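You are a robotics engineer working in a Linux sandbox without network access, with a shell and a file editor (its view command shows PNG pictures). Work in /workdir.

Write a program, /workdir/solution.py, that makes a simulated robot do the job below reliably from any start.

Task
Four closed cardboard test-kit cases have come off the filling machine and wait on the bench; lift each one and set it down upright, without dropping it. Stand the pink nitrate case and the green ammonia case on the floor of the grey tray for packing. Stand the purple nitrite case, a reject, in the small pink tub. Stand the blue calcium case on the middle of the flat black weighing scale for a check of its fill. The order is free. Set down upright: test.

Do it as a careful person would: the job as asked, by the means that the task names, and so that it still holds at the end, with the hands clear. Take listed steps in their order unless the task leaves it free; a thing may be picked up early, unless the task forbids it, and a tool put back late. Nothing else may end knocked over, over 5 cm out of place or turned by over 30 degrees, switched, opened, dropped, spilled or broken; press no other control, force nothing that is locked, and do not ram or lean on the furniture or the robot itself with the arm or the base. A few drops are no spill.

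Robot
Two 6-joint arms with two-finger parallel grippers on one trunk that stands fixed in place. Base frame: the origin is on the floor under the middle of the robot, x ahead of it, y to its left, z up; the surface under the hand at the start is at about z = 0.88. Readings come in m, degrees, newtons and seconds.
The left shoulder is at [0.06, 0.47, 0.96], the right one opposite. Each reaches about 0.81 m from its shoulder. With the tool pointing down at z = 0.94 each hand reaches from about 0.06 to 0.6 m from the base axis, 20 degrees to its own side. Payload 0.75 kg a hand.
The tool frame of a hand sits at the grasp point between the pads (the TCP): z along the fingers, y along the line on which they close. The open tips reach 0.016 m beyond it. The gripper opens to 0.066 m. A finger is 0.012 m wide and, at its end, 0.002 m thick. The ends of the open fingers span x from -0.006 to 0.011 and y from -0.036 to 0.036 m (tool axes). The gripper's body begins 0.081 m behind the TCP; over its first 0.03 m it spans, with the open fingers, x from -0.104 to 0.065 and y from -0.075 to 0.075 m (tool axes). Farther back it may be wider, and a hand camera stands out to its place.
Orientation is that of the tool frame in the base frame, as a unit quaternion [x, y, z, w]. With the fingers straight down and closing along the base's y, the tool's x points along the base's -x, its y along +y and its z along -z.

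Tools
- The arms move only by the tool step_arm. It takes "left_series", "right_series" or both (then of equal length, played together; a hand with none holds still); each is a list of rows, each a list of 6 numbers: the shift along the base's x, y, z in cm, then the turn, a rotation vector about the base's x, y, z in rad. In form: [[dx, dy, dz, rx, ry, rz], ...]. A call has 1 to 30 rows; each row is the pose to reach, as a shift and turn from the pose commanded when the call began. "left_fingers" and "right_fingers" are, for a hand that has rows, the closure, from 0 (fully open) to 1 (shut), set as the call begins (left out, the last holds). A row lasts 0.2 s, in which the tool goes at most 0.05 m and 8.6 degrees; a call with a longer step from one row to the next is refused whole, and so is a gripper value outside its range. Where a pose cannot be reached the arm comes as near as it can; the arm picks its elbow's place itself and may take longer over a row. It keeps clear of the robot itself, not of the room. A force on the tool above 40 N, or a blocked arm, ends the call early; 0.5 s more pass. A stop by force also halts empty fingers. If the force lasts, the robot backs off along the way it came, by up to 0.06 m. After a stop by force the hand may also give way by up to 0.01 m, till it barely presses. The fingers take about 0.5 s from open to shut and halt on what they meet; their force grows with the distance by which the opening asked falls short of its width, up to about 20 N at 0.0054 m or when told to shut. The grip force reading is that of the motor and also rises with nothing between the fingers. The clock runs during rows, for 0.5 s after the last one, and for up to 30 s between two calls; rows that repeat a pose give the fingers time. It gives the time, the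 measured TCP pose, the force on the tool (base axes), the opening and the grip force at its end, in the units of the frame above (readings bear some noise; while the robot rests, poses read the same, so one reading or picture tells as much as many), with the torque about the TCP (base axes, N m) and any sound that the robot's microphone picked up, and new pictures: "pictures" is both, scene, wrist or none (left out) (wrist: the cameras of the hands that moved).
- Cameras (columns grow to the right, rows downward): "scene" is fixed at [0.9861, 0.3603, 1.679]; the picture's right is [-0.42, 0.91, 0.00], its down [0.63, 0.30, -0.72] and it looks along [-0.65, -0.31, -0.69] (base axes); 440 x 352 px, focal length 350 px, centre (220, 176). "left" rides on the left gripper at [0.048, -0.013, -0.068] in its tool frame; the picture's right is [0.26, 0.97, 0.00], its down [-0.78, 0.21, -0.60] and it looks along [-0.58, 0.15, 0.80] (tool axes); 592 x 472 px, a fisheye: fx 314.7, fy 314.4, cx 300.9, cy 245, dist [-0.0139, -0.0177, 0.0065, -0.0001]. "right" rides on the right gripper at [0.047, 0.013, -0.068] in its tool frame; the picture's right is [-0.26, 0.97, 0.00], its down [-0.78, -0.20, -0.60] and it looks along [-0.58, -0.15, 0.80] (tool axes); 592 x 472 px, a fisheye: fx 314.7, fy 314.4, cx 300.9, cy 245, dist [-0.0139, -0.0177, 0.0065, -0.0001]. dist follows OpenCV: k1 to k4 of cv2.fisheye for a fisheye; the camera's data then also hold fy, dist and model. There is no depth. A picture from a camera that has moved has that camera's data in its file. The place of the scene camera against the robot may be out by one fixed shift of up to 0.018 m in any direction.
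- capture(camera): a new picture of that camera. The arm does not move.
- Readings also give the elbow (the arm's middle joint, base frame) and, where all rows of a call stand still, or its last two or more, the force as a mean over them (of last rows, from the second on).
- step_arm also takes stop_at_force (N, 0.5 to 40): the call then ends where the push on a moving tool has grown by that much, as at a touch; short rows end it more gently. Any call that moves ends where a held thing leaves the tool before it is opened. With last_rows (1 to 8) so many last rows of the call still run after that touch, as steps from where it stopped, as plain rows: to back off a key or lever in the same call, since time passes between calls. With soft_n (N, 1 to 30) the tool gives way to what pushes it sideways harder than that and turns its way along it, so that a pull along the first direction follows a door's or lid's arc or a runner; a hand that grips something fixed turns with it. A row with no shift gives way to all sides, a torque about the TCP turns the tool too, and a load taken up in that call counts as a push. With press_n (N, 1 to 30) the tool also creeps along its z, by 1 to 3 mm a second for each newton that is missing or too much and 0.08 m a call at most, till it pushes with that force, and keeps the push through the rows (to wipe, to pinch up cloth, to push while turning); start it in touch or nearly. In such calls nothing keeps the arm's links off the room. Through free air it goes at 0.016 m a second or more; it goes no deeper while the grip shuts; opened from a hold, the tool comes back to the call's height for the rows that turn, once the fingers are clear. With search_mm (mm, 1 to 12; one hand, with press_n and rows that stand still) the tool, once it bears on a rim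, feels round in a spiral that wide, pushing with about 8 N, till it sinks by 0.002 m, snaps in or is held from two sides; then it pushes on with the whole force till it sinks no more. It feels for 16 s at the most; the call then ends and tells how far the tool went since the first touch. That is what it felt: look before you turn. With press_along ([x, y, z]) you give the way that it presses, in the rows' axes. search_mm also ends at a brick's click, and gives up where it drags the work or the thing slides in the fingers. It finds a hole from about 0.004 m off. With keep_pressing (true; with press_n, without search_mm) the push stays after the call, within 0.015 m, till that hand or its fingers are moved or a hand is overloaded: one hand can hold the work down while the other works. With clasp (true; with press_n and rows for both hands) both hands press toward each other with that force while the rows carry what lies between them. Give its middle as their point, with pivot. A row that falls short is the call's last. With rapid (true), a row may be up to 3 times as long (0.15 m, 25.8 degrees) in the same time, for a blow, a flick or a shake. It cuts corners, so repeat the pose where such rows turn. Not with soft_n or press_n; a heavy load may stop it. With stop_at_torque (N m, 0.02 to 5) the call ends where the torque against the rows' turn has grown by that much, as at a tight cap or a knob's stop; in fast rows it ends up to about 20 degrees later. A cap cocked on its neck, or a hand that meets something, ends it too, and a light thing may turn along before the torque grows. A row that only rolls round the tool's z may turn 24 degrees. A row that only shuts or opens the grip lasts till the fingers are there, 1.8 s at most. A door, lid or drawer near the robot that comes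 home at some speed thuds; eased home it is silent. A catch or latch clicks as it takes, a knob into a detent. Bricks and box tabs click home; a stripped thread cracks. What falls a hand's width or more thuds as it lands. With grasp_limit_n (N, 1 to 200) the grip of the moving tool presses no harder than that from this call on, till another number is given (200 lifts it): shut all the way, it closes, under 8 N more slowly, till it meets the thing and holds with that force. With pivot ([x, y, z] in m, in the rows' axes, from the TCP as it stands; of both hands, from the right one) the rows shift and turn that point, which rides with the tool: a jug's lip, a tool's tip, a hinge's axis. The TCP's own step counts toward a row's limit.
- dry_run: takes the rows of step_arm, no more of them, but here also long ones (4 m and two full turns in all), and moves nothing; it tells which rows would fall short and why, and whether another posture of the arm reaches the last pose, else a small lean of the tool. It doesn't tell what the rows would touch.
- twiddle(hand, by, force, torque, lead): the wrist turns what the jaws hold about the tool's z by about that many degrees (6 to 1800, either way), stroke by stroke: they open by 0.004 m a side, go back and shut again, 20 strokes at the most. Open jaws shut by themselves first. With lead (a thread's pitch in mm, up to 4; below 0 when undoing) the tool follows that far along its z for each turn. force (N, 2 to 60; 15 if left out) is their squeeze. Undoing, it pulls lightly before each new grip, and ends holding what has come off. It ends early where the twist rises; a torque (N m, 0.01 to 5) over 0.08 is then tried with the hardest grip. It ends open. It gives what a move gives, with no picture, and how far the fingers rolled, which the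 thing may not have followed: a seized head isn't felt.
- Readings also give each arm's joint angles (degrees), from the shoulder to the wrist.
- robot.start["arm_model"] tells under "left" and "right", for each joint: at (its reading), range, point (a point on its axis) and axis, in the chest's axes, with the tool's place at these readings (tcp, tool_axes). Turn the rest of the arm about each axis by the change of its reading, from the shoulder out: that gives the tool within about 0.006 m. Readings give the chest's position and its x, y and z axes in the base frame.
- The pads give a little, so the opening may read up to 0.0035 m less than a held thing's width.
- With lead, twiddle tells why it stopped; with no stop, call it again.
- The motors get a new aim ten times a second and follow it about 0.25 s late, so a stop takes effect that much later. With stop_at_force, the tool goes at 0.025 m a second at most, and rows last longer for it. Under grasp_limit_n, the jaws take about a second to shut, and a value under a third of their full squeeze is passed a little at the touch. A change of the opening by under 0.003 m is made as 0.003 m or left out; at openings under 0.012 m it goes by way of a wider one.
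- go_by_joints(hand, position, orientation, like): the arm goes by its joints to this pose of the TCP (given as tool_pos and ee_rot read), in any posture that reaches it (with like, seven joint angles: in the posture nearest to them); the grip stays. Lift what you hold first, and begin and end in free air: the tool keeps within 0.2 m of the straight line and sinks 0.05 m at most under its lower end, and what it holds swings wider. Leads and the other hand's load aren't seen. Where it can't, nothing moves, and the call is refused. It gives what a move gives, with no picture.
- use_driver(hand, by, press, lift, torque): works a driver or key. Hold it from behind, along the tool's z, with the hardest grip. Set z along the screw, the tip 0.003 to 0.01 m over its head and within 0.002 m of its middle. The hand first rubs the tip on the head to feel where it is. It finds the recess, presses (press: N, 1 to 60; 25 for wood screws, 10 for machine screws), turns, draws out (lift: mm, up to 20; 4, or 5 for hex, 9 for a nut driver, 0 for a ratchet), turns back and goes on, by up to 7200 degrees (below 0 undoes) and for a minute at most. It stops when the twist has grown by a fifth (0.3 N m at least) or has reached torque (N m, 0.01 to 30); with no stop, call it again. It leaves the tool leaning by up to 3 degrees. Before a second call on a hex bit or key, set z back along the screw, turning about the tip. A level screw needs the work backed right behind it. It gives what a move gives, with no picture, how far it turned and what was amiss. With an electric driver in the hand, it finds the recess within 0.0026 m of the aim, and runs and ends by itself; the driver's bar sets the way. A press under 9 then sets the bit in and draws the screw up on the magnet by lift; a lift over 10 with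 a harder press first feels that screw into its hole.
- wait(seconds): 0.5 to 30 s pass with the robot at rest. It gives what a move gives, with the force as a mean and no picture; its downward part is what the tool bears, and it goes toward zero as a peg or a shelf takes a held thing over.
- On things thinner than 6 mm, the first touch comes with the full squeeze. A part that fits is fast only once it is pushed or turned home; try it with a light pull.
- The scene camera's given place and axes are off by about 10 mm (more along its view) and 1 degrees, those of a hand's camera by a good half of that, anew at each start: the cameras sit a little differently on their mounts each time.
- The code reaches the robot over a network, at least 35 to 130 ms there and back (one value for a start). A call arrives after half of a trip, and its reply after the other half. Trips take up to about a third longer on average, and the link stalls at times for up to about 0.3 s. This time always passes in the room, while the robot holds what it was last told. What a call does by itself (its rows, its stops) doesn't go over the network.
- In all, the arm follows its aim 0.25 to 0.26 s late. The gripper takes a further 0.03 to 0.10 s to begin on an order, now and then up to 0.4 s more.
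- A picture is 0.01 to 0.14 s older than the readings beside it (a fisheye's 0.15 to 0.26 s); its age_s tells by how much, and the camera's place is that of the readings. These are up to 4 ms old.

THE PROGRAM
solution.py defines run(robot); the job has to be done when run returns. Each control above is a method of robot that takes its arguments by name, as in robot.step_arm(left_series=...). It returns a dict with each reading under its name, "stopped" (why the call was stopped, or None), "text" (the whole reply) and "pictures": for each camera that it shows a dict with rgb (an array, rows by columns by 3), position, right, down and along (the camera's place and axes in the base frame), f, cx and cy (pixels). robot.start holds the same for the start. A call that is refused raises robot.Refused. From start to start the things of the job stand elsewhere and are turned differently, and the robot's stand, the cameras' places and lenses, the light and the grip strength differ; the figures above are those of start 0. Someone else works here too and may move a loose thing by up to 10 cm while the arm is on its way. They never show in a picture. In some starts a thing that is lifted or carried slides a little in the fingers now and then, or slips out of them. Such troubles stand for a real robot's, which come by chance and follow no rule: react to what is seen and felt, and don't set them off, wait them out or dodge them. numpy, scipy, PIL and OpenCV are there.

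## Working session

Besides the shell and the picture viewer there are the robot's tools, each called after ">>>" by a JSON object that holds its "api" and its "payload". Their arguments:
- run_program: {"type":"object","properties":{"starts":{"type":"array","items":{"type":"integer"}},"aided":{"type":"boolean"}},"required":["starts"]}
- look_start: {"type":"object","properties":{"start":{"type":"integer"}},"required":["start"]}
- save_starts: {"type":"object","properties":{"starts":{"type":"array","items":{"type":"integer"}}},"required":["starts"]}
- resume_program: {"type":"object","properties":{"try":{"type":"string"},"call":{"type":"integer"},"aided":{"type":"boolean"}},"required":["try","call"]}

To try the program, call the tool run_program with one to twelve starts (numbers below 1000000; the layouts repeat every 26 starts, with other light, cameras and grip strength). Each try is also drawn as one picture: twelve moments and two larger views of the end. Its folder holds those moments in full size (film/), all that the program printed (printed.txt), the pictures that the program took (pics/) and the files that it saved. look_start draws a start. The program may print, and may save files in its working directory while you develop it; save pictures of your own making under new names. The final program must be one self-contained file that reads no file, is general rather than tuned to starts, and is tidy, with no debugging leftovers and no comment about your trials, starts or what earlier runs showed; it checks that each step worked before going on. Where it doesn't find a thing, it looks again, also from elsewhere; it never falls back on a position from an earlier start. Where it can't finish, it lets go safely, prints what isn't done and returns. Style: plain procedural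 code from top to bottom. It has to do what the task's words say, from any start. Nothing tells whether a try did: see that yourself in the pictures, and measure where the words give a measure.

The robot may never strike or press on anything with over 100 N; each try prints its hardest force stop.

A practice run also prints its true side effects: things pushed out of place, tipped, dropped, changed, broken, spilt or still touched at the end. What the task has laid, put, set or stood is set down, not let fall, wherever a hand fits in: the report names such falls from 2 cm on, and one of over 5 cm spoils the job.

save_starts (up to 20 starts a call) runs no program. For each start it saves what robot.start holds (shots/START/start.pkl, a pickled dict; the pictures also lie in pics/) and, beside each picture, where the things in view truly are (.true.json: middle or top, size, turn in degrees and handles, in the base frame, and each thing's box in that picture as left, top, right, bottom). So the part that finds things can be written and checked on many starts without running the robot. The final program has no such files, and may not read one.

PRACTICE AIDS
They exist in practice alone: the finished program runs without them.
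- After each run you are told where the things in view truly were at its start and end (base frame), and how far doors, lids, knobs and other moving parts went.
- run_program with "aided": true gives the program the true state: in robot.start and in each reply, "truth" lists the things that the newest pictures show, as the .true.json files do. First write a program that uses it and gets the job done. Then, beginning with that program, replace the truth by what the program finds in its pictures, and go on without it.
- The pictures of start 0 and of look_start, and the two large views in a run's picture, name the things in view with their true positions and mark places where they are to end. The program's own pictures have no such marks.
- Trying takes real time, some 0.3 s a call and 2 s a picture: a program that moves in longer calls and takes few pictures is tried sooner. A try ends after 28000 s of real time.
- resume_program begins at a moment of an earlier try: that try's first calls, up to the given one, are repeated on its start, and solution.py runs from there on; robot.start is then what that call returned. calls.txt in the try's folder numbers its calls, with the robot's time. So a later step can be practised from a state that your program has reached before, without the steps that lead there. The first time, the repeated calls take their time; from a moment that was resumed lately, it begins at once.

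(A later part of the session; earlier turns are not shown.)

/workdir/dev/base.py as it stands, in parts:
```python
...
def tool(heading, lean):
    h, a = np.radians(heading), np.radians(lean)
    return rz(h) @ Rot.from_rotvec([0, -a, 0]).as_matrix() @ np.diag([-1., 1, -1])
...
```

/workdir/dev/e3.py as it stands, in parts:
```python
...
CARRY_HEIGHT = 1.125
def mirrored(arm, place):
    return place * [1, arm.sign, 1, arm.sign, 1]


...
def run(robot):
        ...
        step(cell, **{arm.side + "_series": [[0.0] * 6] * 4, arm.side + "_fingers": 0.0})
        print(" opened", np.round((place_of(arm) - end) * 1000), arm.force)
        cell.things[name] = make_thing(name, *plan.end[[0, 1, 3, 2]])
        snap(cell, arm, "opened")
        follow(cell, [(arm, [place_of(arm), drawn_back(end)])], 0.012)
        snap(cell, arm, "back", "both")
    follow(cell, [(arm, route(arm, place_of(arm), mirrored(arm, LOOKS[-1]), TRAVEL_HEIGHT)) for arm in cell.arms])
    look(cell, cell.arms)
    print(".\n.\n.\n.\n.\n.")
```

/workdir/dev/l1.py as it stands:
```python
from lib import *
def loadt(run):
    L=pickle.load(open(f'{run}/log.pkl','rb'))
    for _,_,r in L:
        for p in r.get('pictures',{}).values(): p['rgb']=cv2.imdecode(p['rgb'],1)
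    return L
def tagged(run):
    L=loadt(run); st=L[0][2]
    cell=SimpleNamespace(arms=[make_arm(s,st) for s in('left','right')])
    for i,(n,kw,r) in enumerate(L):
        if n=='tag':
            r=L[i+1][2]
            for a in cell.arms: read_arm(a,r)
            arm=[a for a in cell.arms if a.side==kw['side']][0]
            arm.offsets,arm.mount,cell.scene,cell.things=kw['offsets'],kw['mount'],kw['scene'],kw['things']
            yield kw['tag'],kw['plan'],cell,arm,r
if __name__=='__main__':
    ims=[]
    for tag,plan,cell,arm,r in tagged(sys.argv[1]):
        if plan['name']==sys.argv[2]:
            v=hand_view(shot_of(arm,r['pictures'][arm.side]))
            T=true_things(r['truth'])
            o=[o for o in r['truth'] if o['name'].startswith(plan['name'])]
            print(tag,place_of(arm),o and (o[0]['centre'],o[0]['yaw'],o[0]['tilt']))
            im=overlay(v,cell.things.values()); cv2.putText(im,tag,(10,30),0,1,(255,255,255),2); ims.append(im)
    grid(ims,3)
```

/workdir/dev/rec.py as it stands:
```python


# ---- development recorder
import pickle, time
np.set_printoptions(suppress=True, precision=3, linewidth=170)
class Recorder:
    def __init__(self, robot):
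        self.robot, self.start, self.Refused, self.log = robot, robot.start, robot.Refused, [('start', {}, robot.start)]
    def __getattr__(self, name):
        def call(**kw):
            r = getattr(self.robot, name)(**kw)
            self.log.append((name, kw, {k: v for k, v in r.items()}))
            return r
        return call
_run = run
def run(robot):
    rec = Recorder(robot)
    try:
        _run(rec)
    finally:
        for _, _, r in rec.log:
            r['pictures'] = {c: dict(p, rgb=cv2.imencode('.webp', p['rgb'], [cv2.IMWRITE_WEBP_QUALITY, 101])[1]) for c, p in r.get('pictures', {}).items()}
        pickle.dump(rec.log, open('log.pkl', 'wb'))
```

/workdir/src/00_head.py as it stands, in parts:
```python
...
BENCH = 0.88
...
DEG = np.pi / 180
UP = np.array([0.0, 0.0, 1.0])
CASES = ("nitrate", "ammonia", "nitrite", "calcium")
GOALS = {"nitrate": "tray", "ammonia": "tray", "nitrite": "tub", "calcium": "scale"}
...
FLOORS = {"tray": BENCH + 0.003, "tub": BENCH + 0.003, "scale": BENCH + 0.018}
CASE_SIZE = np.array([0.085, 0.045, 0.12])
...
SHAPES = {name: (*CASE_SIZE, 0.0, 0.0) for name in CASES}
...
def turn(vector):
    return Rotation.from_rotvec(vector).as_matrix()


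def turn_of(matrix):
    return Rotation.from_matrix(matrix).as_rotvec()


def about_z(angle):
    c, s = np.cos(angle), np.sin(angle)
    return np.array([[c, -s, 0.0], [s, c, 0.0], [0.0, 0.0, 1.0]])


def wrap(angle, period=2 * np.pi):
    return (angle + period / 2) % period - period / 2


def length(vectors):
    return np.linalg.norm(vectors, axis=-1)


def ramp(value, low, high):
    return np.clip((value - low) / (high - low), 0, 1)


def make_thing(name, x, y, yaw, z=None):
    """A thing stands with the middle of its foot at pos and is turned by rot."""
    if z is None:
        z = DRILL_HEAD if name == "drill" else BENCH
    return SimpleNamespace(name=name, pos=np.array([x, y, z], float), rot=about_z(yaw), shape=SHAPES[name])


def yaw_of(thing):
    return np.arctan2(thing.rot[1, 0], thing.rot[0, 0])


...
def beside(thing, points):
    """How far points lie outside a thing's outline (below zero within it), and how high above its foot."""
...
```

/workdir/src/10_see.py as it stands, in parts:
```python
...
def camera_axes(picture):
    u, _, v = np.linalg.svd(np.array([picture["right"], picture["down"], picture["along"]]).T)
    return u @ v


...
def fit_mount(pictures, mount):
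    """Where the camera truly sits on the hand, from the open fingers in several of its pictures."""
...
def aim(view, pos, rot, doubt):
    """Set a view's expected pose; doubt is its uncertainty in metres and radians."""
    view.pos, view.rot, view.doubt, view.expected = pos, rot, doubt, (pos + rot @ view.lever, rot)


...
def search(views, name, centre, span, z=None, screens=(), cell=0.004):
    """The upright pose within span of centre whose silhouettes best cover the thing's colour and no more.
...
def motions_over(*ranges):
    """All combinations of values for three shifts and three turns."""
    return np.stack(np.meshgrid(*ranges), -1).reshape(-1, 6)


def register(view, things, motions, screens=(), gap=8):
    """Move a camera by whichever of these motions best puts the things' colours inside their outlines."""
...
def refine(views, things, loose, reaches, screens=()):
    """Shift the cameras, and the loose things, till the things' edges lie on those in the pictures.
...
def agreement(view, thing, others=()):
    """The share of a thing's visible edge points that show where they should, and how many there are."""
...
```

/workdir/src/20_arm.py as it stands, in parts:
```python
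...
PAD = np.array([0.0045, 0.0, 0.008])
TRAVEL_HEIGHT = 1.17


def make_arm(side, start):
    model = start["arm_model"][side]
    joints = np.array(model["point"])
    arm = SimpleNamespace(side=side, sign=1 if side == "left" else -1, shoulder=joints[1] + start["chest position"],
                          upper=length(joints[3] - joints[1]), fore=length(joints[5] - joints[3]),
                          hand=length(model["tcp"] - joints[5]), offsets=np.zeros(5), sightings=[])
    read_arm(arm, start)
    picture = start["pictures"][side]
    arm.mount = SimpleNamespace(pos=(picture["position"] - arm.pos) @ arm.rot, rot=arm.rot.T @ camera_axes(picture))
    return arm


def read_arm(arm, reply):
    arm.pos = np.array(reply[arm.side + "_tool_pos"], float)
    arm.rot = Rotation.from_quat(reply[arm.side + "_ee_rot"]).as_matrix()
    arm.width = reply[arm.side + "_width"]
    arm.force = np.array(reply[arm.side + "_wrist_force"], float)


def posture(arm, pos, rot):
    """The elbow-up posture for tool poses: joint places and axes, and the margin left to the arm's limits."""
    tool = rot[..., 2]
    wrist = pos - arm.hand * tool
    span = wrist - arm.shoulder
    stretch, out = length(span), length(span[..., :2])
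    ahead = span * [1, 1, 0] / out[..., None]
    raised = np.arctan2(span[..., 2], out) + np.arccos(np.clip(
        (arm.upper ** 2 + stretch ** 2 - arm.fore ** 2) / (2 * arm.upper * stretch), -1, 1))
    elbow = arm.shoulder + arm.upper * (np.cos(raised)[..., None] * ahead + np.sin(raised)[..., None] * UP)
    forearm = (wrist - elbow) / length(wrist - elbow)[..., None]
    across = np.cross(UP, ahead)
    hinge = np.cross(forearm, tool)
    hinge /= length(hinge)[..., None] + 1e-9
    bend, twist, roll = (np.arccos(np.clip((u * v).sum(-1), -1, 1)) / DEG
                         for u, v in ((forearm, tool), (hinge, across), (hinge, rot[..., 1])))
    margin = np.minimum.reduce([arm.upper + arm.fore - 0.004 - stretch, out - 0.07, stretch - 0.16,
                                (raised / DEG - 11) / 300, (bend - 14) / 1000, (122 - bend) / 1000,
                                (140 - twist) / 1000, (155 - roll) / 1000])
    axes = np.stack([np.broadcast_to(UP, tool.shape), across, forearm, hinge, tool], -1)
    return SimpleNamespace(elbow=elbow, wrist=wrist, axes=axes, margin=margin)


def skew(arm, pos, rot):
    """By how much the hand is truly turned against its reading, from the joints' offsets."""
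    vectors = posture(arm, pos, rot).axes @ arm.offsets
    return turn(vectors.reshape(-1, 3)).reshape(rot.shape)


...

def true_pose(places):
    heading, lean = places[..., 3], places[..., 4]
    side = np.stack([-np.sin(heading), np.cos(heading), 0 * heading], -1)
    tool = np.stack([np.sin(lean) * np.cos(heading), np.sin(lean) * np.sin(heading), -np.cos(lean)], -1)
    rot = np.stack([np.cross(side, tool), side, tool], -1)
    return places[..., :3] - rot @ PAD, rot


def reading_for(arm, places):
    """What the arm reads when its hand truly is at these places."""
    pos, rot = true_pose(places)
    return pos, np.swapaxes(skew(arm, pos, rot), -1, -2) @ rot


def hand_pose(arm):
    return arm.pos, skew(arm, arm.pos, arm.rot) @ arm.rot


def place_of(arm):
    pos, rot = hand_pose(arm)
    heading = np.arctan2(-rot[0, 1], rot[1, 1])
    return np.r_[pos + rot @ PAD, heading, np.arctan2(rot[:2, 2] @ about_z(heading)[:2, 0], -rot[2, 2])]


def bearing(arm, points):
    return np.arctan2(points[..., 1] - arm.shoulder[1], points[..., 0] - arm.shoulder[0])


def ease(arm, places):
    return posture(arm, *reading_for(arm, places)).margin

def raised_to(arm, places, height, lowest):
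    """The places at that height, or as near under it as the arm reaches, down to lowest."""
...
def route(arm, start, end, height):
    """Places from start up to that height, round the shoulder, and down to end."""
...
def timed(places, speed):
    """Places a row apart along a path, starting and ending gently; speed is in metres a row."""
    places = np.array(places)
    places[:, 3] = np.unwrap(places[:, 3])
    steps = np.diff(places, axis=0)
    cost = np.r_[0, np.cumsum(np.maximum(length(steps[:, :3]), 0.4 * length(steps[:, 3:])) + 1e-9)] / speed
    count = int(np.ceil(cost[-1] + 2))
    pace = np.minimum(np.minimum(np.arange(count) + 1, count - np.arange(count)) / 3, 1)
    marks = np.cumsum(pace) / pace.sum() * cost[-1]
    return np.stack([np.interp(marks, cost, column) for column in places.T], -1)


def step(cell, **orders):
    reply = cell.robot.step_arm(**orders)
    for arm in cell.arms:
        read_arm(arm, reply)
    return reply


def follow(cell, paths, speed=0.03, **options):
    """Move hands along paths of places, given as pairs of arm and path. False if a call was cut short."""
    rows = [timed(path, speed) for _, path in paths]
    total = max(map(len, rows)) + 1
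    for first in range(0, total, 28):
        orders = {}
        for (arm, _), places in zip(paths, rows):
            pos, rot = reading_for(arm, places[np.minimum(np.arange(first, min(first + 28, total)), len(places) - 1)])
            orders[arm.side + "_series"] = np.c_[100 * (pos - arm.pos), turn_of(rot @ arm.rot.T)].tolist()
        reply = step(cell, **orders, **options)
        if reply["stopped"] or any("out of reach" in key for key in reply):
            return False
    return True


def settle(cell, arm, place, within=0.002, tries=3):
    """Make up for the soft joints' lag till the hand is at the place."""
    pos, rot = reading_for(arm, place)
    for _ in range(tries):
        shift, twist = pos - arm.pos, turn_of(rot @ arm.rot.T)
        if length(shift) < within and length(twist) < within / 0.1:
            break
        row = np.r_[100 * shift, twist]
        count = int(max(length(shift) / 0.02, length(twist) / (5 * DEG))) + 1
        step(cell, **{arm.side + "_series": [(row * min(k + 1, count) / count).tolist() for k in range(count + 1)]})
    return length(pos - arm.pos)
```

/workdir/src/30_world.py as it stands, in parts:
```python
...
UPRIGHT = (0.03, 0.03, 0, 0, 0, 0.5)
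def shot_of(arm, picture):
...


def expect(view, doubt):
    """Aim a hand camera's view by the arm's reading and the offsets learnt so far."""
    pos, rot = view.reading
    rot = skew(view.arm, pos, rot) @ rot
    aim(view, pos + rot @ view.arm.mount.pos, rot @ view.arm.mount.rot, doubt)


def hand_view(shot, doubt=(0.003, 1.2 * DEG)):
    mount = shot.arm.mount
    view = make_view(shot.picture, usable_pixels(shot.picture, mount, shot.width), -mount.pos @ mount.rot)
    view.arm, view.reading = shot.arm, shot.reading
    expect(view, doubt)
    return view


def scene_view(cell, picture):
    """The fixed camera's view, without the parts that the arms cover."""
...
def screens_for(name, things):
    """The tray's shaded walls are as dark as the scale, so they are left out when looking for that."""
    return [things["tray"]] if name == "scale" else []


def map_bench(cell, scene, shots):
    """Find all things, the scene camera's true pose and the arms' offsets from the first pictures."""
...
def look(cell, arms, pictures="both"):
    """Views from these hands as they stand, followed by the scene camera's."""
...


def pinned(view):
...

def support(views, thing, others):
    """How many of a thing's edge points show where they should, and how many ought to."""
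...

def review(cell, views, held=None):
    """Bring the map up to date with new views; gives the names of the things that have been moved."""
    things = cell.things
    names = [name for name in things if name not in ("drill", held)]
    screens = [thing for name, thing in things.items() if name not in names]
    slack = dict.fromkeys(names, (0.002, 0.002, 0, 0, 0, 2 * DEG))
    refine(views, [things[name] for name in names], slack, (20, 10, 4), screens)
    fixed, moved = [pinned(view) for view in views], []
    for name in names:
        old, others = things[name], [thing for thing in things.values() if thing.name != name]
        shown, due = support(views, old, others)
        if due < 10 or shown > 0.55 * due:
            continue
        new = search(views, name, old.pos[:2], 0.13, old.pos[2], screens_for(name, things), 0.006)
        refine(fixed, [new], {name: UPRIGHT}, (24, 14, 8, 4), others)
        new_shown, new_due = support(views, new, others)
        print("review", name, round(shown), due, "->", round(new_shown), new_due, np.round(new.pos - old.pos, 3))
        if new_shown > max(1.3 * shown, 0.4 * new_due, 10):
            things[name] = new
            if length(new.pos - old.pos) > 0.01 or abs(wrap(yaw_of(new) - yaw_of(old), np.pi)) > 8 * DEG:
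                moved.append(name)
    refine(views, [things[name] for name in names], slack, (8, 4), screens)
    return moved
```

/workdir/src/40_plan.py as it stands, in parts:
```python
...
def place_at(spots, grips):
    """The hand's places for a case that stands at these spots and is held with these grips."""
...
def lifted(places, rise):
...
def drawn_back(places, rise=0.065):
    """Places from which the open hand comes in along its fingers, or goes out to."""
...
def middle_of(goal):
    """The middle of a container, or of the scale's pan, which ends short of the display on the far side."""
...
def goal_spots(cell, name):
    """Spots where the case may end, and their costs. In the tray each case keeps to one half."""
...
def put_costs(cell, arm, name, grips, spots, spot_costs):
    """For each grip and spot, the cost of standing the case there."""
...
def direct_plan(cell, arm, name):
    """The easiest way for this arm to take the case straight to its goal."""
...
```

```bash
cd /workdir && python3 - <<'EOF'
p='src/20_arm.py'; s=open(p).read()
s=s.replace("offsets=np.zeros(5)","offsets=np.zeros(9)")
s=s.replace('''    axes = np.stack([np.broadcast_to(UP, tool.shape), across, forearm, hinge, tool], -1)
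    return SimpleNamespace(elbow=elbow, wrist=wrist, axes=axes, margin=margin)''','''    axes = np.stack([np.broadcast_to(UP, tool.shape), across, across, forearm, hinge, tool], -1)
    return SimpleNamespace(elbow=elbow, wrist=wrist, axes=axes, margin=margin)''')
i=s.index('def skew'); j=s.index('def true_pose')
s=s[:i]+'''def leverage(arm, pos, rot):
    """How the hand shifts and turns against its reading for offsets of the six joints and of the shoulder's place."""
    pose = posture(arm, pos, rot)
    levers = np.stack([pos - point for point in (arm.shoulder, arm.shoulder, pose.elbow, pose.wrist, pose.wrist, pose.wrist)], -1)
    matrix = np.zeros(pos.shape[:-1] + (6, 9))
    matrix[..., :3, :6], matrix[..., :3, 6:], matrix[..., 3:, :6] = np.cross(pose.axes, levers, axis=-2), np.eye(3), pose.axes
    return matrix


def moved_by(error, pos, rot):
    return pos + error[..., :3], turn(error[..., 3:].reshape(-1, 3)).reshape(rot.shape) @ rot


def corrected(arm, pos, rot):
    """Where the hand truly is at this reading."""
    return moved_by(leverage(arm, pos, rot) @ arm.offsets, pos, rot)


def seen_pose(view):
    """Where a hand is by the fitted pose of its camera."""
    rot = view.rot @ view.arm.mount.rot.T
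    return view.pos - rot @ view.arm.mount.pos, rot


def learn_offsets(arm, views):
    """Fit the arm's offsets to the poses that its camera's pictures have shown."""
    noise = np.repeat([0.003, 0.5 * DEG], 3)
    for view in views:
        (pos, rot), (read_pos, read_rot) = seen_pose(view), view.reading
        arm.sightings.append((leverage(arm, read_pos, read_rot) / noise[:, None], np.r_[pos - read_pos, turn_of(rot @ read_rot.T)] / noise))
    matrices, errors = map(np.array, zip(*arm.sightings))
    prior = np.diag(1 / np.r_[np.array([1.2, 0.7, 0.7, 3, 2, 3]) * DEG, [0.004] * 3])
    weights = np.ones(len(errors))
    for _ in range(4):
        arm.offsets = np.linalg.lstsq(np.vstack([*(matrices * weights[:, None, None]), prior]),
                                      np.r_[(errors * weights[:, None]).ravel(), np.zeros(9)], rcond=None)[0]
        weights = 1 / np.hypot(1, length(matrices @ arm.offsets - errors) / 3)


'''+s[j:]
i=s.index('def reading_for'); j=s.index('def bearing')
s=s[:i]+'''def reading_for(arm, places):
    """What the arm reads when its hand truly is at these places."""
    true = reading = true_pose(places)
    for _ in range(2):
        reading = moved_by(-leverage(arm, *reading) @ arm.offsets, *true)
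    return reading


def hand_pose(arm):
    return corrected(arm, arm.pos, arm.rot)


def place_from(pos, rot):
    heading = np.arctan2(-rot[0, 1], rot[1, 1])
    return np.r_[pos + rot @ PAD, heading, np.arctan2(rot[:2, 2] @ about_z(heading)[:2, 0], -rot[2, 2])]


def place_of(arm):
    return place_from(*hand_pose(arm))


'''+s[j:]
i=s.index('def step(')
s=s[:i]+'''def step(cell, **orders):
    reply = cell.robot.step_arm(**orders)
    for arm in cell.arms:
        read_arm(arm, reply)
    return reply


def follow(cell, paths, speed=0.03):
    """Move hands along paths of places, given as pairs of arm and path. False if a call was cut short."""
    timings = [timed(path, speed) for _, path in paths]
    total = max(map(len, timings))
    for first in range(0, total, 29):
        count = min(29, total - first)
        orders = {}
        for (arm, _), places in zip(paths, timings):
            pos, rot = reading_for(arm, places[np.minimum(first + np.arange(count + 1), len(places) - 1)])
            rows = np.c_[100 * (pos - arm.pos), turn_of(rot @ arm.rot.T)]
            rows = rows[1:] - rows[0] * ramp(np.arange(1, count + 1), min(count, 6), 0)[:, None]
            orders[arm.side + "_series"] = within_limits(np.vstack([rows, rows[-1]]))
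        reply = step(cell, **orders)
        if reply["stopped"] or any("out of reach" in key for key in reply):
            return False
    return True


def within_limits(rows):
    """The rows, held back wherever one would step farther than a row may."""
    kept = [np.zeros(6)]
    for row in rows:
        shift, twist = row[:3] - kept[-1][:3], turn_of(turn(row[3:]) @ turn(kept[-1][3:]).T)
        share = 1 / max(1, length(shift) / 4.5, length(twist) / (8 * DEG))
        kept.append(np.r_[kept[-1][:3] + share * shift, turn_of(turn(share * twist) @ turn(kept[-1][3:]))])
    return np.array(kept[1:]).tolist()


def nudge(cell, arm, shift, twist=(0.0, 0.0, 0.0)):
    """A short, slow move by a shift and a turn; False if it was cut short."""
    count = min(int(max(length(shift) / 0.008, length(twist) / (3 * DEG))) + 1, 29)
    rows = np.outer(np.minimum(np.arange(1, count + 2) / count, 1), np.r_[100 * shift, twist])
    return not step(cell, **{arm.side + "_series": within_limits(rows)})["stopped"]


def settle(cell, arm, place, within=0.002):
    """Make up for the soft joints' lag till the hand is at the place; gives the distance that is left."""
    pos, rot = reading_for(arm, place)
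    for _ in range(3):
        shift, twist = pos - arm.pos, turn_of(rot @ arm.rot.T)
        if length(shift) < within and length(twist) < within / 0.1 or not nudge(cell, arm, shift, twist):
            break
    return length(pos - arm.pos)


def set_fingers(cell, arm, closure):
    step(cell, **{arm.side + "_series": [[0.0] * 6] * 4, arm.side + "_fingers": closure}, grasp_limit_n=GRIP_FORCE)


def go(cell, arm, place, height=TRAVEL_HEIGHT, speed=0.03):
    return follow(cell, [(arm, route(arm, place_of(arm), place, height))], speed)
'''
s=s.replace('''    """Places a row apart along a path, starting and ending gently; speed is in metres a row."""''','''    """Places a row apart along a path, from its start, setting off and ending gently; speed is in metres a row."""''')
s=s.replace("marks = np.cumsum(pace) / pace.sum() * cost[-1]","marks = np.r_[0, np.cumsum(pace)] / pace.sum() * cost[-1]")
s=s.replace("total = max(map(len, timings))\n","total = max(map(len, timings)) - 1\n")
s=s.replace("TRAVEL_HEIGHT = 1.17\n","TRAVEL_HEIGHT = 1.17\nCARRY_HEIGHT = 1.13\nGRIP_FORCE = 200\n")
open(p,'w').write(s)

p='src/30_world.py'; s=open(p).read()
s=s.replace('''    pos, rot = view.reading
    rot = skew(view.arm, pos, rot) @ rot
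''','''    pos, rot = corrected(view.arm, *view.reading)
''')
s=s.replace("def hand_view(shot, doubt=(0.003, 1.2 * DEG))","def hand_view(shot, doubt=(0.005, 1.0 * DEG))")
i=s.index('def review')
s=s[:i]+'''def review(cell, views, held=None):
    """Bring the map up to date with new views; gives the names of the things that have been moved."""
    things = cell.things
    names = [name for name in things if name not in ("drill", held)]
    screens = [thing for name, thing in things.items() if name not in names]
    slack = dict.fromkeys(names, (0.002, 0.002, 0, 0, 0, 2 * DEG))
    shifts = np.arange(-0.012, 0.013, 0.003)
    for view in views:
        if hasattr(view, "arm"):
            register(view, [things[name] for name in names], motions_over(shifts, shifts, shifts, [0], [0], [0]), screens)
    refine(views, [things[name] for name in names], slack, (14, 8, 4), screens)
    fixed, moved = [pinned(view) for view in views], []
    for name in names:
        old, others = things[name], [thing for thing in things.values() if thing.name != name]
        shown, due = support(views, old, others)
        if due < 10 or shown > 0.55 * due:
            continue
        new = search(views, name, old.pos[:2], 0.13, old.pos[2], screens_for(name, things), 0.006)
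        refine(fixed, [new], {name: UPRIGHT}, (24, 14, 8, 4), others)
        new_shown, new_due = support(views, new, others)
        print("   review", name, round(shown), due, "->", round(new_shown), new_due, np.round(new.pos - old.pos, 3))  # DEV
        if new_shown > max(1.3 * shown, 0.5 * new_due, 10):
            things[name] = new
            if length(new.pos - old.pos) > 0.01 or abs(wrap(yaw_of(new) - yaw_of(old), np.pi)) > 8 * DEG:
                moved.append(name)
    refine(views, [things[name] for name in names], slack, (8, 4), screens)
    return moved


def measure_grip(view, name, grip):
    """How the case sits between the fingers, and whether the picture bears that out."""
    case = make_thing(name, 0, 0, 0, 0.0)
    pos, rot = true_pose(place_at(np.zeros(4), grip))
    view, mount = pinned(view), view.arm.mount
    aim(view, pos + rot @ mount.pos, rot @ mount.rot, (0.01, 0.004, 0.01, 2 * DEG, 10 * DEG, 2 * DEG))
    shifts = np.arange(-0.018, 0.019, 0.002)
    register(view, [case], motions_over(shifts, [-0.002, 0, 0.002], shifts, [0], np.arange(-15, 16, 3) * DEG, [0]), gap=12)
    refine([view], [case], {}, (24, 14, 8, 4))
    x, y, z, heading, lean = place_from(*seen_pose(view))
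    share, count = agreement(view, case)
    print("   grip", np.round([lean / DEG, 1000 * (CASE_SIZE[2] - z), 1000 * x, 1000 * y, heading / DEG], 1), round(share, 2), count)  # DEV
    return np.array([lean, CASE_SIZE[2] - z, x]), share > 0.45 and count >= 12


def held_case(arm, name, grip):
    """Where a case is that this hand holds with that grip."""
    (pos, rot), (local_pos, local_rot) = hand_pose(arm), true_pose(place_at(np.zeros(4), grip))
    return SimpleNamespace(name=name, pos=pos - rot @ local_rot.T @ local_pos, rot=rot @ local_rot.T, shape=SHAPES[name])
'''
open(p,'w').write(s)
EOF
cat > src/50_act.py <<'EOF'


# ---------------------------------------------------------------- doing the job

# Places of the left hand for looking over the bench; it waits at the last. The right hand's are mirrored.
LOOKS = np.array([(0.37, 0.33, 1.17, -25, 0), (0.42, 0.13, 1.16, -42, 28), (0.27, 0.14, 1.17, -65, 5),
                  (0.22, 0.22, 1.18, 15, 0), (0.24, 0.36, 1.19, -12, 0)]) * [1, 1, 1, DEG, DEG]


def go_together(cell, arms, place):
    follow(cell, [(arm, route(arm, place_of(arm), place * [1, arm.sign, 1, arm.sign, 1], TRAVEL_HEIGHT)) for arm in arms])


def park(cell, arms):
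    away = [arm for arm in arms if length(place_of(arm)[:3] - LOOKS[-1, :3] * [1, arm.sign, 1]) > 0.05]
    if away:
        go_together(cell, away, LOOKS[-1])


def survey(cell):
    """Look the bench over with both hands, and map it."""
    shots = [shot_of(arm, cell.robot.start["pictures"][arm.side]) for arm in cell.arms]
    for place in LOOKS:
        go_together(cell, cell.arms, place)
        reply = step(cell, left_series=[[0.0] * 6], right_series=[[0.0] * 6], pictures="wrist")
        shots += [shot_of(arm, reply["pictures"][arm.side]) for arm in cell.arms]
    for arm in cell.arms:
        arm.mount = fit_mount([shot.picture for shot in shots if shot.arm is arm], arm.mount)
    map_bench(cell, scene_view(cell, cell.robot.capture(camera="scene")["pictures"]["scene"]), shots)


def holding(arm):
    return abs(arm.width - CASE_SIZE[1]) < 0.006


def close_in(cell, plan):
    """Bring the open fingers round the case, guided by the hand's camera. False if it isn't as expected."""
    arm, name = plan.arm, plan.name
    grasp = place_at(plan.start, plan.grip)
    go(cell, arm, drawn_back(grasp))
    for rise, pictures in ((0.065, "both"), (0.042, "wrist")):
        settle(cell, arm, drawn_back(grasp, rise), 0.003)
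        note(cell, arm, "pre", plan)  # DEV
        views = look(cell, [arm], pictures)
        moved = review(cell, views)
        case, others = cell.things[name], list(cell.things.values())
        share, count = agreement(views[0], case, others)
        print("  close in", round(share, 2), count, moved)  # DEV
        if moved or share < 0.55 or count < 30:
            return False
        learn_offsets(arm, views[:1])
        (pos, rot), (seen_pos, seen_rot) = hand_pose(arm), seen_pose(views[0])
        grasp = place_at(np.r_[case.pos, plan.start[3] + wrap(yaw_of(case) - plan.start[3], np.pi)], plan.grip)
        grasp[:3] = pos + rot @ seen_rot.T @ (grasp[:3] - seen_pos)
        grasp[3] += turn_of(rot @ seen_rot.T)[2]
    settle(cell, arm, drawn_back(grasp, 0.042))
    return settle(cell, arm, grasp) < 0.008


def take(cell, plan):
    """Grip the case and lift it a little; gives the grip, or None."""
    arm = plan.arm
    set_fingers(cell, arm, 1.0)
    print("  closed", arm.width)  # DEV
    if not holding(arm):
        return None
    nudge(cell, arm, 0.03 * UP)
    note(cell, arm, "lifted", plan)  # DEV
    grip, sure = measure_grip(look(cell, [arm], "wrist")[0], plan.name, plan.grip)
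    return (grip if sure else plan.grip) if holding(arm) else None


def carry(cell, plan, grip):
    """Bring the case over its spot, checking the grip and the goal there; gives the spot and the grip, or None."""
    arm, name, spot = plan.arm, plan.name, plan.end
    for _ in range(4):
        start, end = place_of(arm), place_at(spot, grip)
        top = raised_to(arm, start, CARRY_HEIGHT, start[2])
        follow(cell, [(arm, [start, top])], 0.02)
        if not holding(arm):
            return None
        settle(cell, arm, top, 0.008)
        hover = raised_to(arm, end, CARRY_HEIGHT if spot[2] < FLOORS["scale"] else end[2] + 0.045, end[2] + 0.025)
        go(cell, arm, hover, CARRY_HEIGHT, 0.022)
        if not holding(arm):
            return None
        settle(cell, arm, hover, 0.005)
        note(cell, arm, "hover", plan)  # DEV
        views = look(cell, sorted(cell.arms, key=lambda other: other is not arm))
        if not holding(arm):
            return None
        measured, sure = measure_grip(views[0], name, grip)
        grip = measured if sure else grip
        cell.things[name] = held_case(arm, name, grip)
        moved = review(cell, views, name)
        spots, spot_costs = goal_spots(cell, name)
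        costs = put_costs(cell, arm, name, grip[None], spots, spot_costs)[0]
        costs += (length(spots[:, :2] - spot[:2]) / 0.05) ** 2 + (wrap(spots[:, 3] - spot[3]) / (30 * DEG)) ** 2
        last, spot = spot, spots[costs.argmin()]
        print("  hover", moved, round(costs.min(), 1), spot)  # DEV
        if length(spot[:2] - last[:2]) < 0.015 and abs(wrap(spot[3] - last[3])) < 12 * DEG:
            return spot, grip
    return None


def set_down(cell, plan, spot, grip):
    """Lower the case in shrinking steps till the hand lags behind them, which shows that it stands."""
    arm = plan.arm
    end = place_at(spot, grip)
    settle(cell, arm, np.r_[end[:2], place_of(arm)[2], end[3:]], 0.003)
    lag, checked = 0.0, False
    for _ in range(24):
        gap = place_of(arm)[2] - end[2]
        if gap < 0.025 and not checked:
            note(cell, arm, "low", plan)  # DEV
            measured, checked = measure_grip(look(cell, [arm], "wrist")[0], plan.name, grip)
            grip, checked = measured if checked else grip, True
            end = place_at(spot, grip)
            continue
        if lag > 0.007 and gap < 0.01 or gap < -0.012 or lag > 0.02 or not holding(arm):
            break
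        drop, before = np.clip(0.5 * gap, 0.005, 0.05), arm.pos[2]
        pos, rot = reading_for(arm, lifted(end, gap))
        steer = 1.0 if gap > 0.008 else 0.0
        nudge(cell, arm, steer * (pos - arm.pos) - drop * UP, steer * turn_of(rot @ arm.rot.T))
        short = drop - (before - arm.pos[2])
        lag = lag + short if short > 0.3 * drop else 0.0
        print(f"   down gap {1000 * (place_of(arm)[2] - end[2]):.1f} lag {1000 * lag:.1f} f {arm.force[2]}")  # DEV
    cell.things[plan.name] = make_thing(plan.name, spot[0], spot[1], spot[3], spot[2])
    return holding(arm)


def let_go(cell, arm):
    """Open the hand and draw it out along its fingers."""
    set_fingers(cell, arm, 0.0)
    here = place_of(arm)
    if here[2] < BENCH + 0.16:
        follow(cell, [(arm, [here, drawn_back(here)])], 0.012)


def in_place(cell, name):
    case, goal = cell.things[name], cell.things[GOALS[name]]
    if goal.name == "scale":
        return length(case.pos[:2] - middle_of(goal)) < 0.02
    return beside(goal, case.pos)[0] < -0.02


def run(robot):
    picture = robot.start["pictures"]["scene"]
    cell = SimpleNamespace(robot=robot, arms=[make_arm(side, robot.start) for side in ("left", "right")],
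                           scene=SimpleNamespace(pos=picture["position"], rot=camera_axes(picture), doubt=(0.015, DEG)))
    survey(cell)
    for _ in range(10):
        plans = [direct_plan(cell, arm, name) for name in CASES if not in_place(cell, name) for arm in cell.arms]
        plans = [plan for plan in plans if plan and np.isfinite(plan.cost)]
        if not plans:
            break
        plan = min(plans, key=lambda plan: plan.cost - 2 * (plan.name == "calcium"))
        print(plan.name, plan.arm.side, round(plan.cost, 1), plan.grip, plan.start, plan.end)  # DEV
        park(cell, [arm for arm in cell.arms if arm is not plan.arm])
        grip = take(cell, plan) if close_in(cell, plan) else None
        over = None if grip is None else carry(cell, plan, grip)
        done = over is not None and set_down(cell, plan, *over)
        let_go(cell, plan.arm)
        note(cell, plan.arm, "back" if done else "failed", plan)  # DEV
        review(cell, look(cell, [plan.arm]))
        if not done:
            print("  FAILED", plan.arm.width)  # DEV
            park(cell, cell.arms)
            note(cell, plan.arm, "again", plan)  # DEV
            review(cell, look(cell, cell.arms))
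    park(cell, cell.arms)
    for name in CASES:
        if not in_place(cell, name):
            print(f"Not done: the {name} case does not stand at its place ({GOALS[name]}).")
EOF
cat >> dev/rec.py <<'EOF'
        print(".\n" * 12)
def note(cell, arm, tag, plan):
    cell.robot.log.append(("tag", dict(tag=tag, side=arm.side, things=pickle.loads(pickle.dumps(cell.things)), offsets=arm.offsets.copy(), mount=arm.mount, scene=cell.scene,
        arms={a.side: (a.offsets.copy(), a.mount) for a in cell.arms}, plan=plan and dict(name=plan.name, grip=plan.grip, start=plan.start, end=plan.end)), {}))
EOF
python3 - <<'EOF'
s=open('/workdir/dev/rec.py').read()
s=s.replace('''print(".\\n" * 12)''','''print("\\n".join(["." * 150] * 8))''')
open('/workdir/dev/rec.py','w').write(s)
EOF
sed -i 's/^        print("\\n".join(\["." \* 150\] \* 8))/        print("end")/' dev/rec.py
cat > dev/l7.py <<'EOF'
from l1 import *
for run in sys.argv[1:]:
    for tag,plan,cell,arm,r in tagged(run):
        if tag in('lifted','hover','low','around','down') and arm.width>.03:
            if len(arm.offsets)==5: o=arm.offsets; arm.offsets=np.r_[o[0],o[1]/2,o[1]/2,o[2:],0,0,0]
            v=hand_view(shot_of(arm,r['pictures'][arm.side]))
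            t0=time.time(); print(plan['name'][:7],tag,(plan['grip']*[1/DEG,1e3,1e3]).round(),end=''); measure_grip(v,plan['name'],plan['grip'])
print(time.time()-t0)
EOF
(python3 dev/l7.py runs/005_start0 runs/005_start1 > tmp/a.txt & python3 dev/t2.py runs/004_start{8,17,31} ; wait; cat tmp/a.txt) 2>&1 | cut -c1-170
```

```text
8 nitrate(2,-1,1) ammonia(2,4,0) nitrite(3,6,-0) calcium(3,-3,2) tray(2,-1,-0) tub(2,4,-0) scale(-5,3,-0) drill(-4,-9,-3) 10.6s
     [-1.666 -0.29  -0.259  4.172 -2.337 -2.807 -0.234  0.004 -0.033] 6 [38.  45.8 54.5 42.1 53.2 44.1]
     [-0.538 -0.429 -0.238  2.894 -1.96  -4.275 -0.063 -0.218 -0.031] 6 [60.6 41.4 55.6 72.5 64.8 33.9]
17 nitrate(4,-8,1) ammonia(2,-2,-0) nitrite(1,1,1) calcium(4,-6,1) tray(3,-6,0) tub(3,-0,-0) scale(-3,-4,1) drill(-7,-12,15) 10.2s
     [ 0.235  0.042 -0.224 -0.272 -0.422 -2.704 -0.005 -0.052  0.095] 6 [41.6 33.1 27.5 54.8 41.4 43. ]
     [ 0.107 -0.489 -0.24   0.641 -2.501  1.882 -0.179 -0.224 -0.075] 6 [53.3 72.6 57.8 66.8 72.5 58.2]
31 nitrate(-1,1,-0) ammonia(-1,2,1) nitrite(-2,3,-0) calcium(1,-0,0) tray(-0,2,0) tub(-1,3,0) scale(-4,5,-0) drill(-6,-10,3) 9.7s
     [ 0.281 -0.116 -0.136 -0.341  0.515  1.077  0.077  0.037  0.082] 6 [28.2 48.8 42.2 30.3 54.8 49.5]
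     [-1.145  0.121 -0.154  3.686  1.661 -4.784  0.258 -0.139  0.194] 6 [34.2 42.9 65.8 75.3 67.4 77.7]
calcium around [55. 28.  0.]   grip [55.1 34.8 19.4 -0.3  0.1] 1.0 25
calcium lifted [55. 28.  0.]   grip [54.9 35.  19.5 -0.3  0.1] 1.0 22
calcium hover [55. 28.  0.]   grip [55.1 35.1 19.4 -0.3  0.1] 1.0 22
calcium low [55. 28.  0.]   grip [55.3 34.9 19.4 -0.2  0.1] 1.0 22
calcium down [55. 28.  0.]   grip [57.  35.  19.3 -0.2  0. ] 1.0 19
nitrate around [20. 28.  0.]   grip [19.4 28.5  2.   1.3 -1.2] 0.63 144
nitrate lifted [20. 28.  0.]   grip [19.6 29.8  0.6 -2.5  0.9] 0.64 127
nitrate hover [20. 28.  0.]   grip [19.7 29.4  0.2 -1.7  2.6] 0.68 129
nitrate low [20. 28.  0.]   grip [19.3 28.9  0.4 -2.   1.6] 0.66 129
nitrate down [20. 28.  0.]   grip [20.8 29.  -0.2 -0.2  5.2] 0.86 131
ammonia around [25. 28.  0.]   grip [25.1 28.1 -0.2 -0.9  0. ] 0.9 114
ammonia lifted [25. 28.  0.]   grip [24.8 29.4  0.6 -0.3  0.2] 0.88 102
ammonia hover [25. 28.  0.]   grip [24.8 29.4  0.7 -0.3  0.1] 0.82 101
ammonia low [25. 28.  0.]   grip [24.7 29.5  0.7 -0.3  0.2] 0.86 101
ammonia down [25. 28.  0.]   grip [26.3 29.7  0.6 -0.3 -0.1] 0.87 95
ammonia around [25. 28.  0.]   grip [24.8 26.6  0.3  2.4 -0.2] 0.92 119
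ammonia lifted [25. 28.  0.]   grip [24.1 29.5  0.3 -0.3 -0.1] 0.91 110
ammonia hover [25. 28.  0.]   grip [24.  29.5  0.2 -0.3  0.1] 0.93 110
ammonia low [25. 28.  0.]   grip [24.  29.7  0.3 -0.2  0.3] 0.91 108
ammonia down [25. 28.  0.]   grip [25.7 36.8  1.4 -0.4 -0.2] 0.94 103
nitrite around [25. 28.  0.]   grip [25.4 30.8  0.3 -0.1 -0.3] 0.94 121
nitrite lifted [25. 28.  0.]   grip [25.  31.8 -0.  -0.2 -0.1] 0.92 107
nitrite hover [25. 28.  0.]   grip [25.3 32.   0.1 -0.2  0.1] 0.95 107
nitrite low [25. 28.  0.]   grip [25.1 31.9  0.2 -0.3  0.1] 0.95 106
nitrite down [25. 28.  0.]   grip [25.8 34.6  0.9 -0.4 -0.2] 0.93 104
nitrate around [25. 28.  0.]   grip [24.5 26.1  0.1 -0.8  0.3] 0.94 133
nitrate lifted [25. 28.  0.]   grip [24.2 25.8 -0.7 -0.1  0.5] 0.95 122
nitrate hover [25. 28.  0.]   grip [24.8 26.  -0.7 -0.1  0.5] 0.95 119
nitrate low [25. 28.  0.]   grip [24.5 25.9 -0.7 -0.   0.5] 0.91 119
nitrate down [25. 28.  0.]   grip [26.2 26.3 -0.7 -0.2  0.4] 0.84 116
calcium around [60. 28.  0.]   grip [60.2 28.2  0.7 -0.8  0.1] 1.0 49
calcium lifted [60. 28.  0.]   grip [59.9 28.3  0.9 -0.3 -0. ] 1.0 43
calcium hover [60. 28.  0.]   grip [59.2 28.2  1.4 -0.7 -0.4] 1.0 43
calcium low [60. 28.  0.]   grip [59.2 28.2  1.4 -0.7 -0.3] 1.0 43
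calcium down [60. 28.  0.]   grip [60.5 28.3  1.  -0.6 -0.2] 1.0 42
0.24894189834594727
```

```bash
cd /workdir && python3 - <<'EOF'
s=open('/workdir/dev/rec.py').read()
s=s.replace('        print("end")\n','')
s+='''_print = print
def print(*a):
    with open("debug.txt", "a") as f: _print(*a, file=f)
    if str(a[0]).startswith("Not done"): _print(*a)
'''
open('/workdir/dev/rec.py','w').write(s)
EOF
cat src/*.py dev/rec.py > solution.py && python3 -c "import solution"
```

```text
(no output)
```

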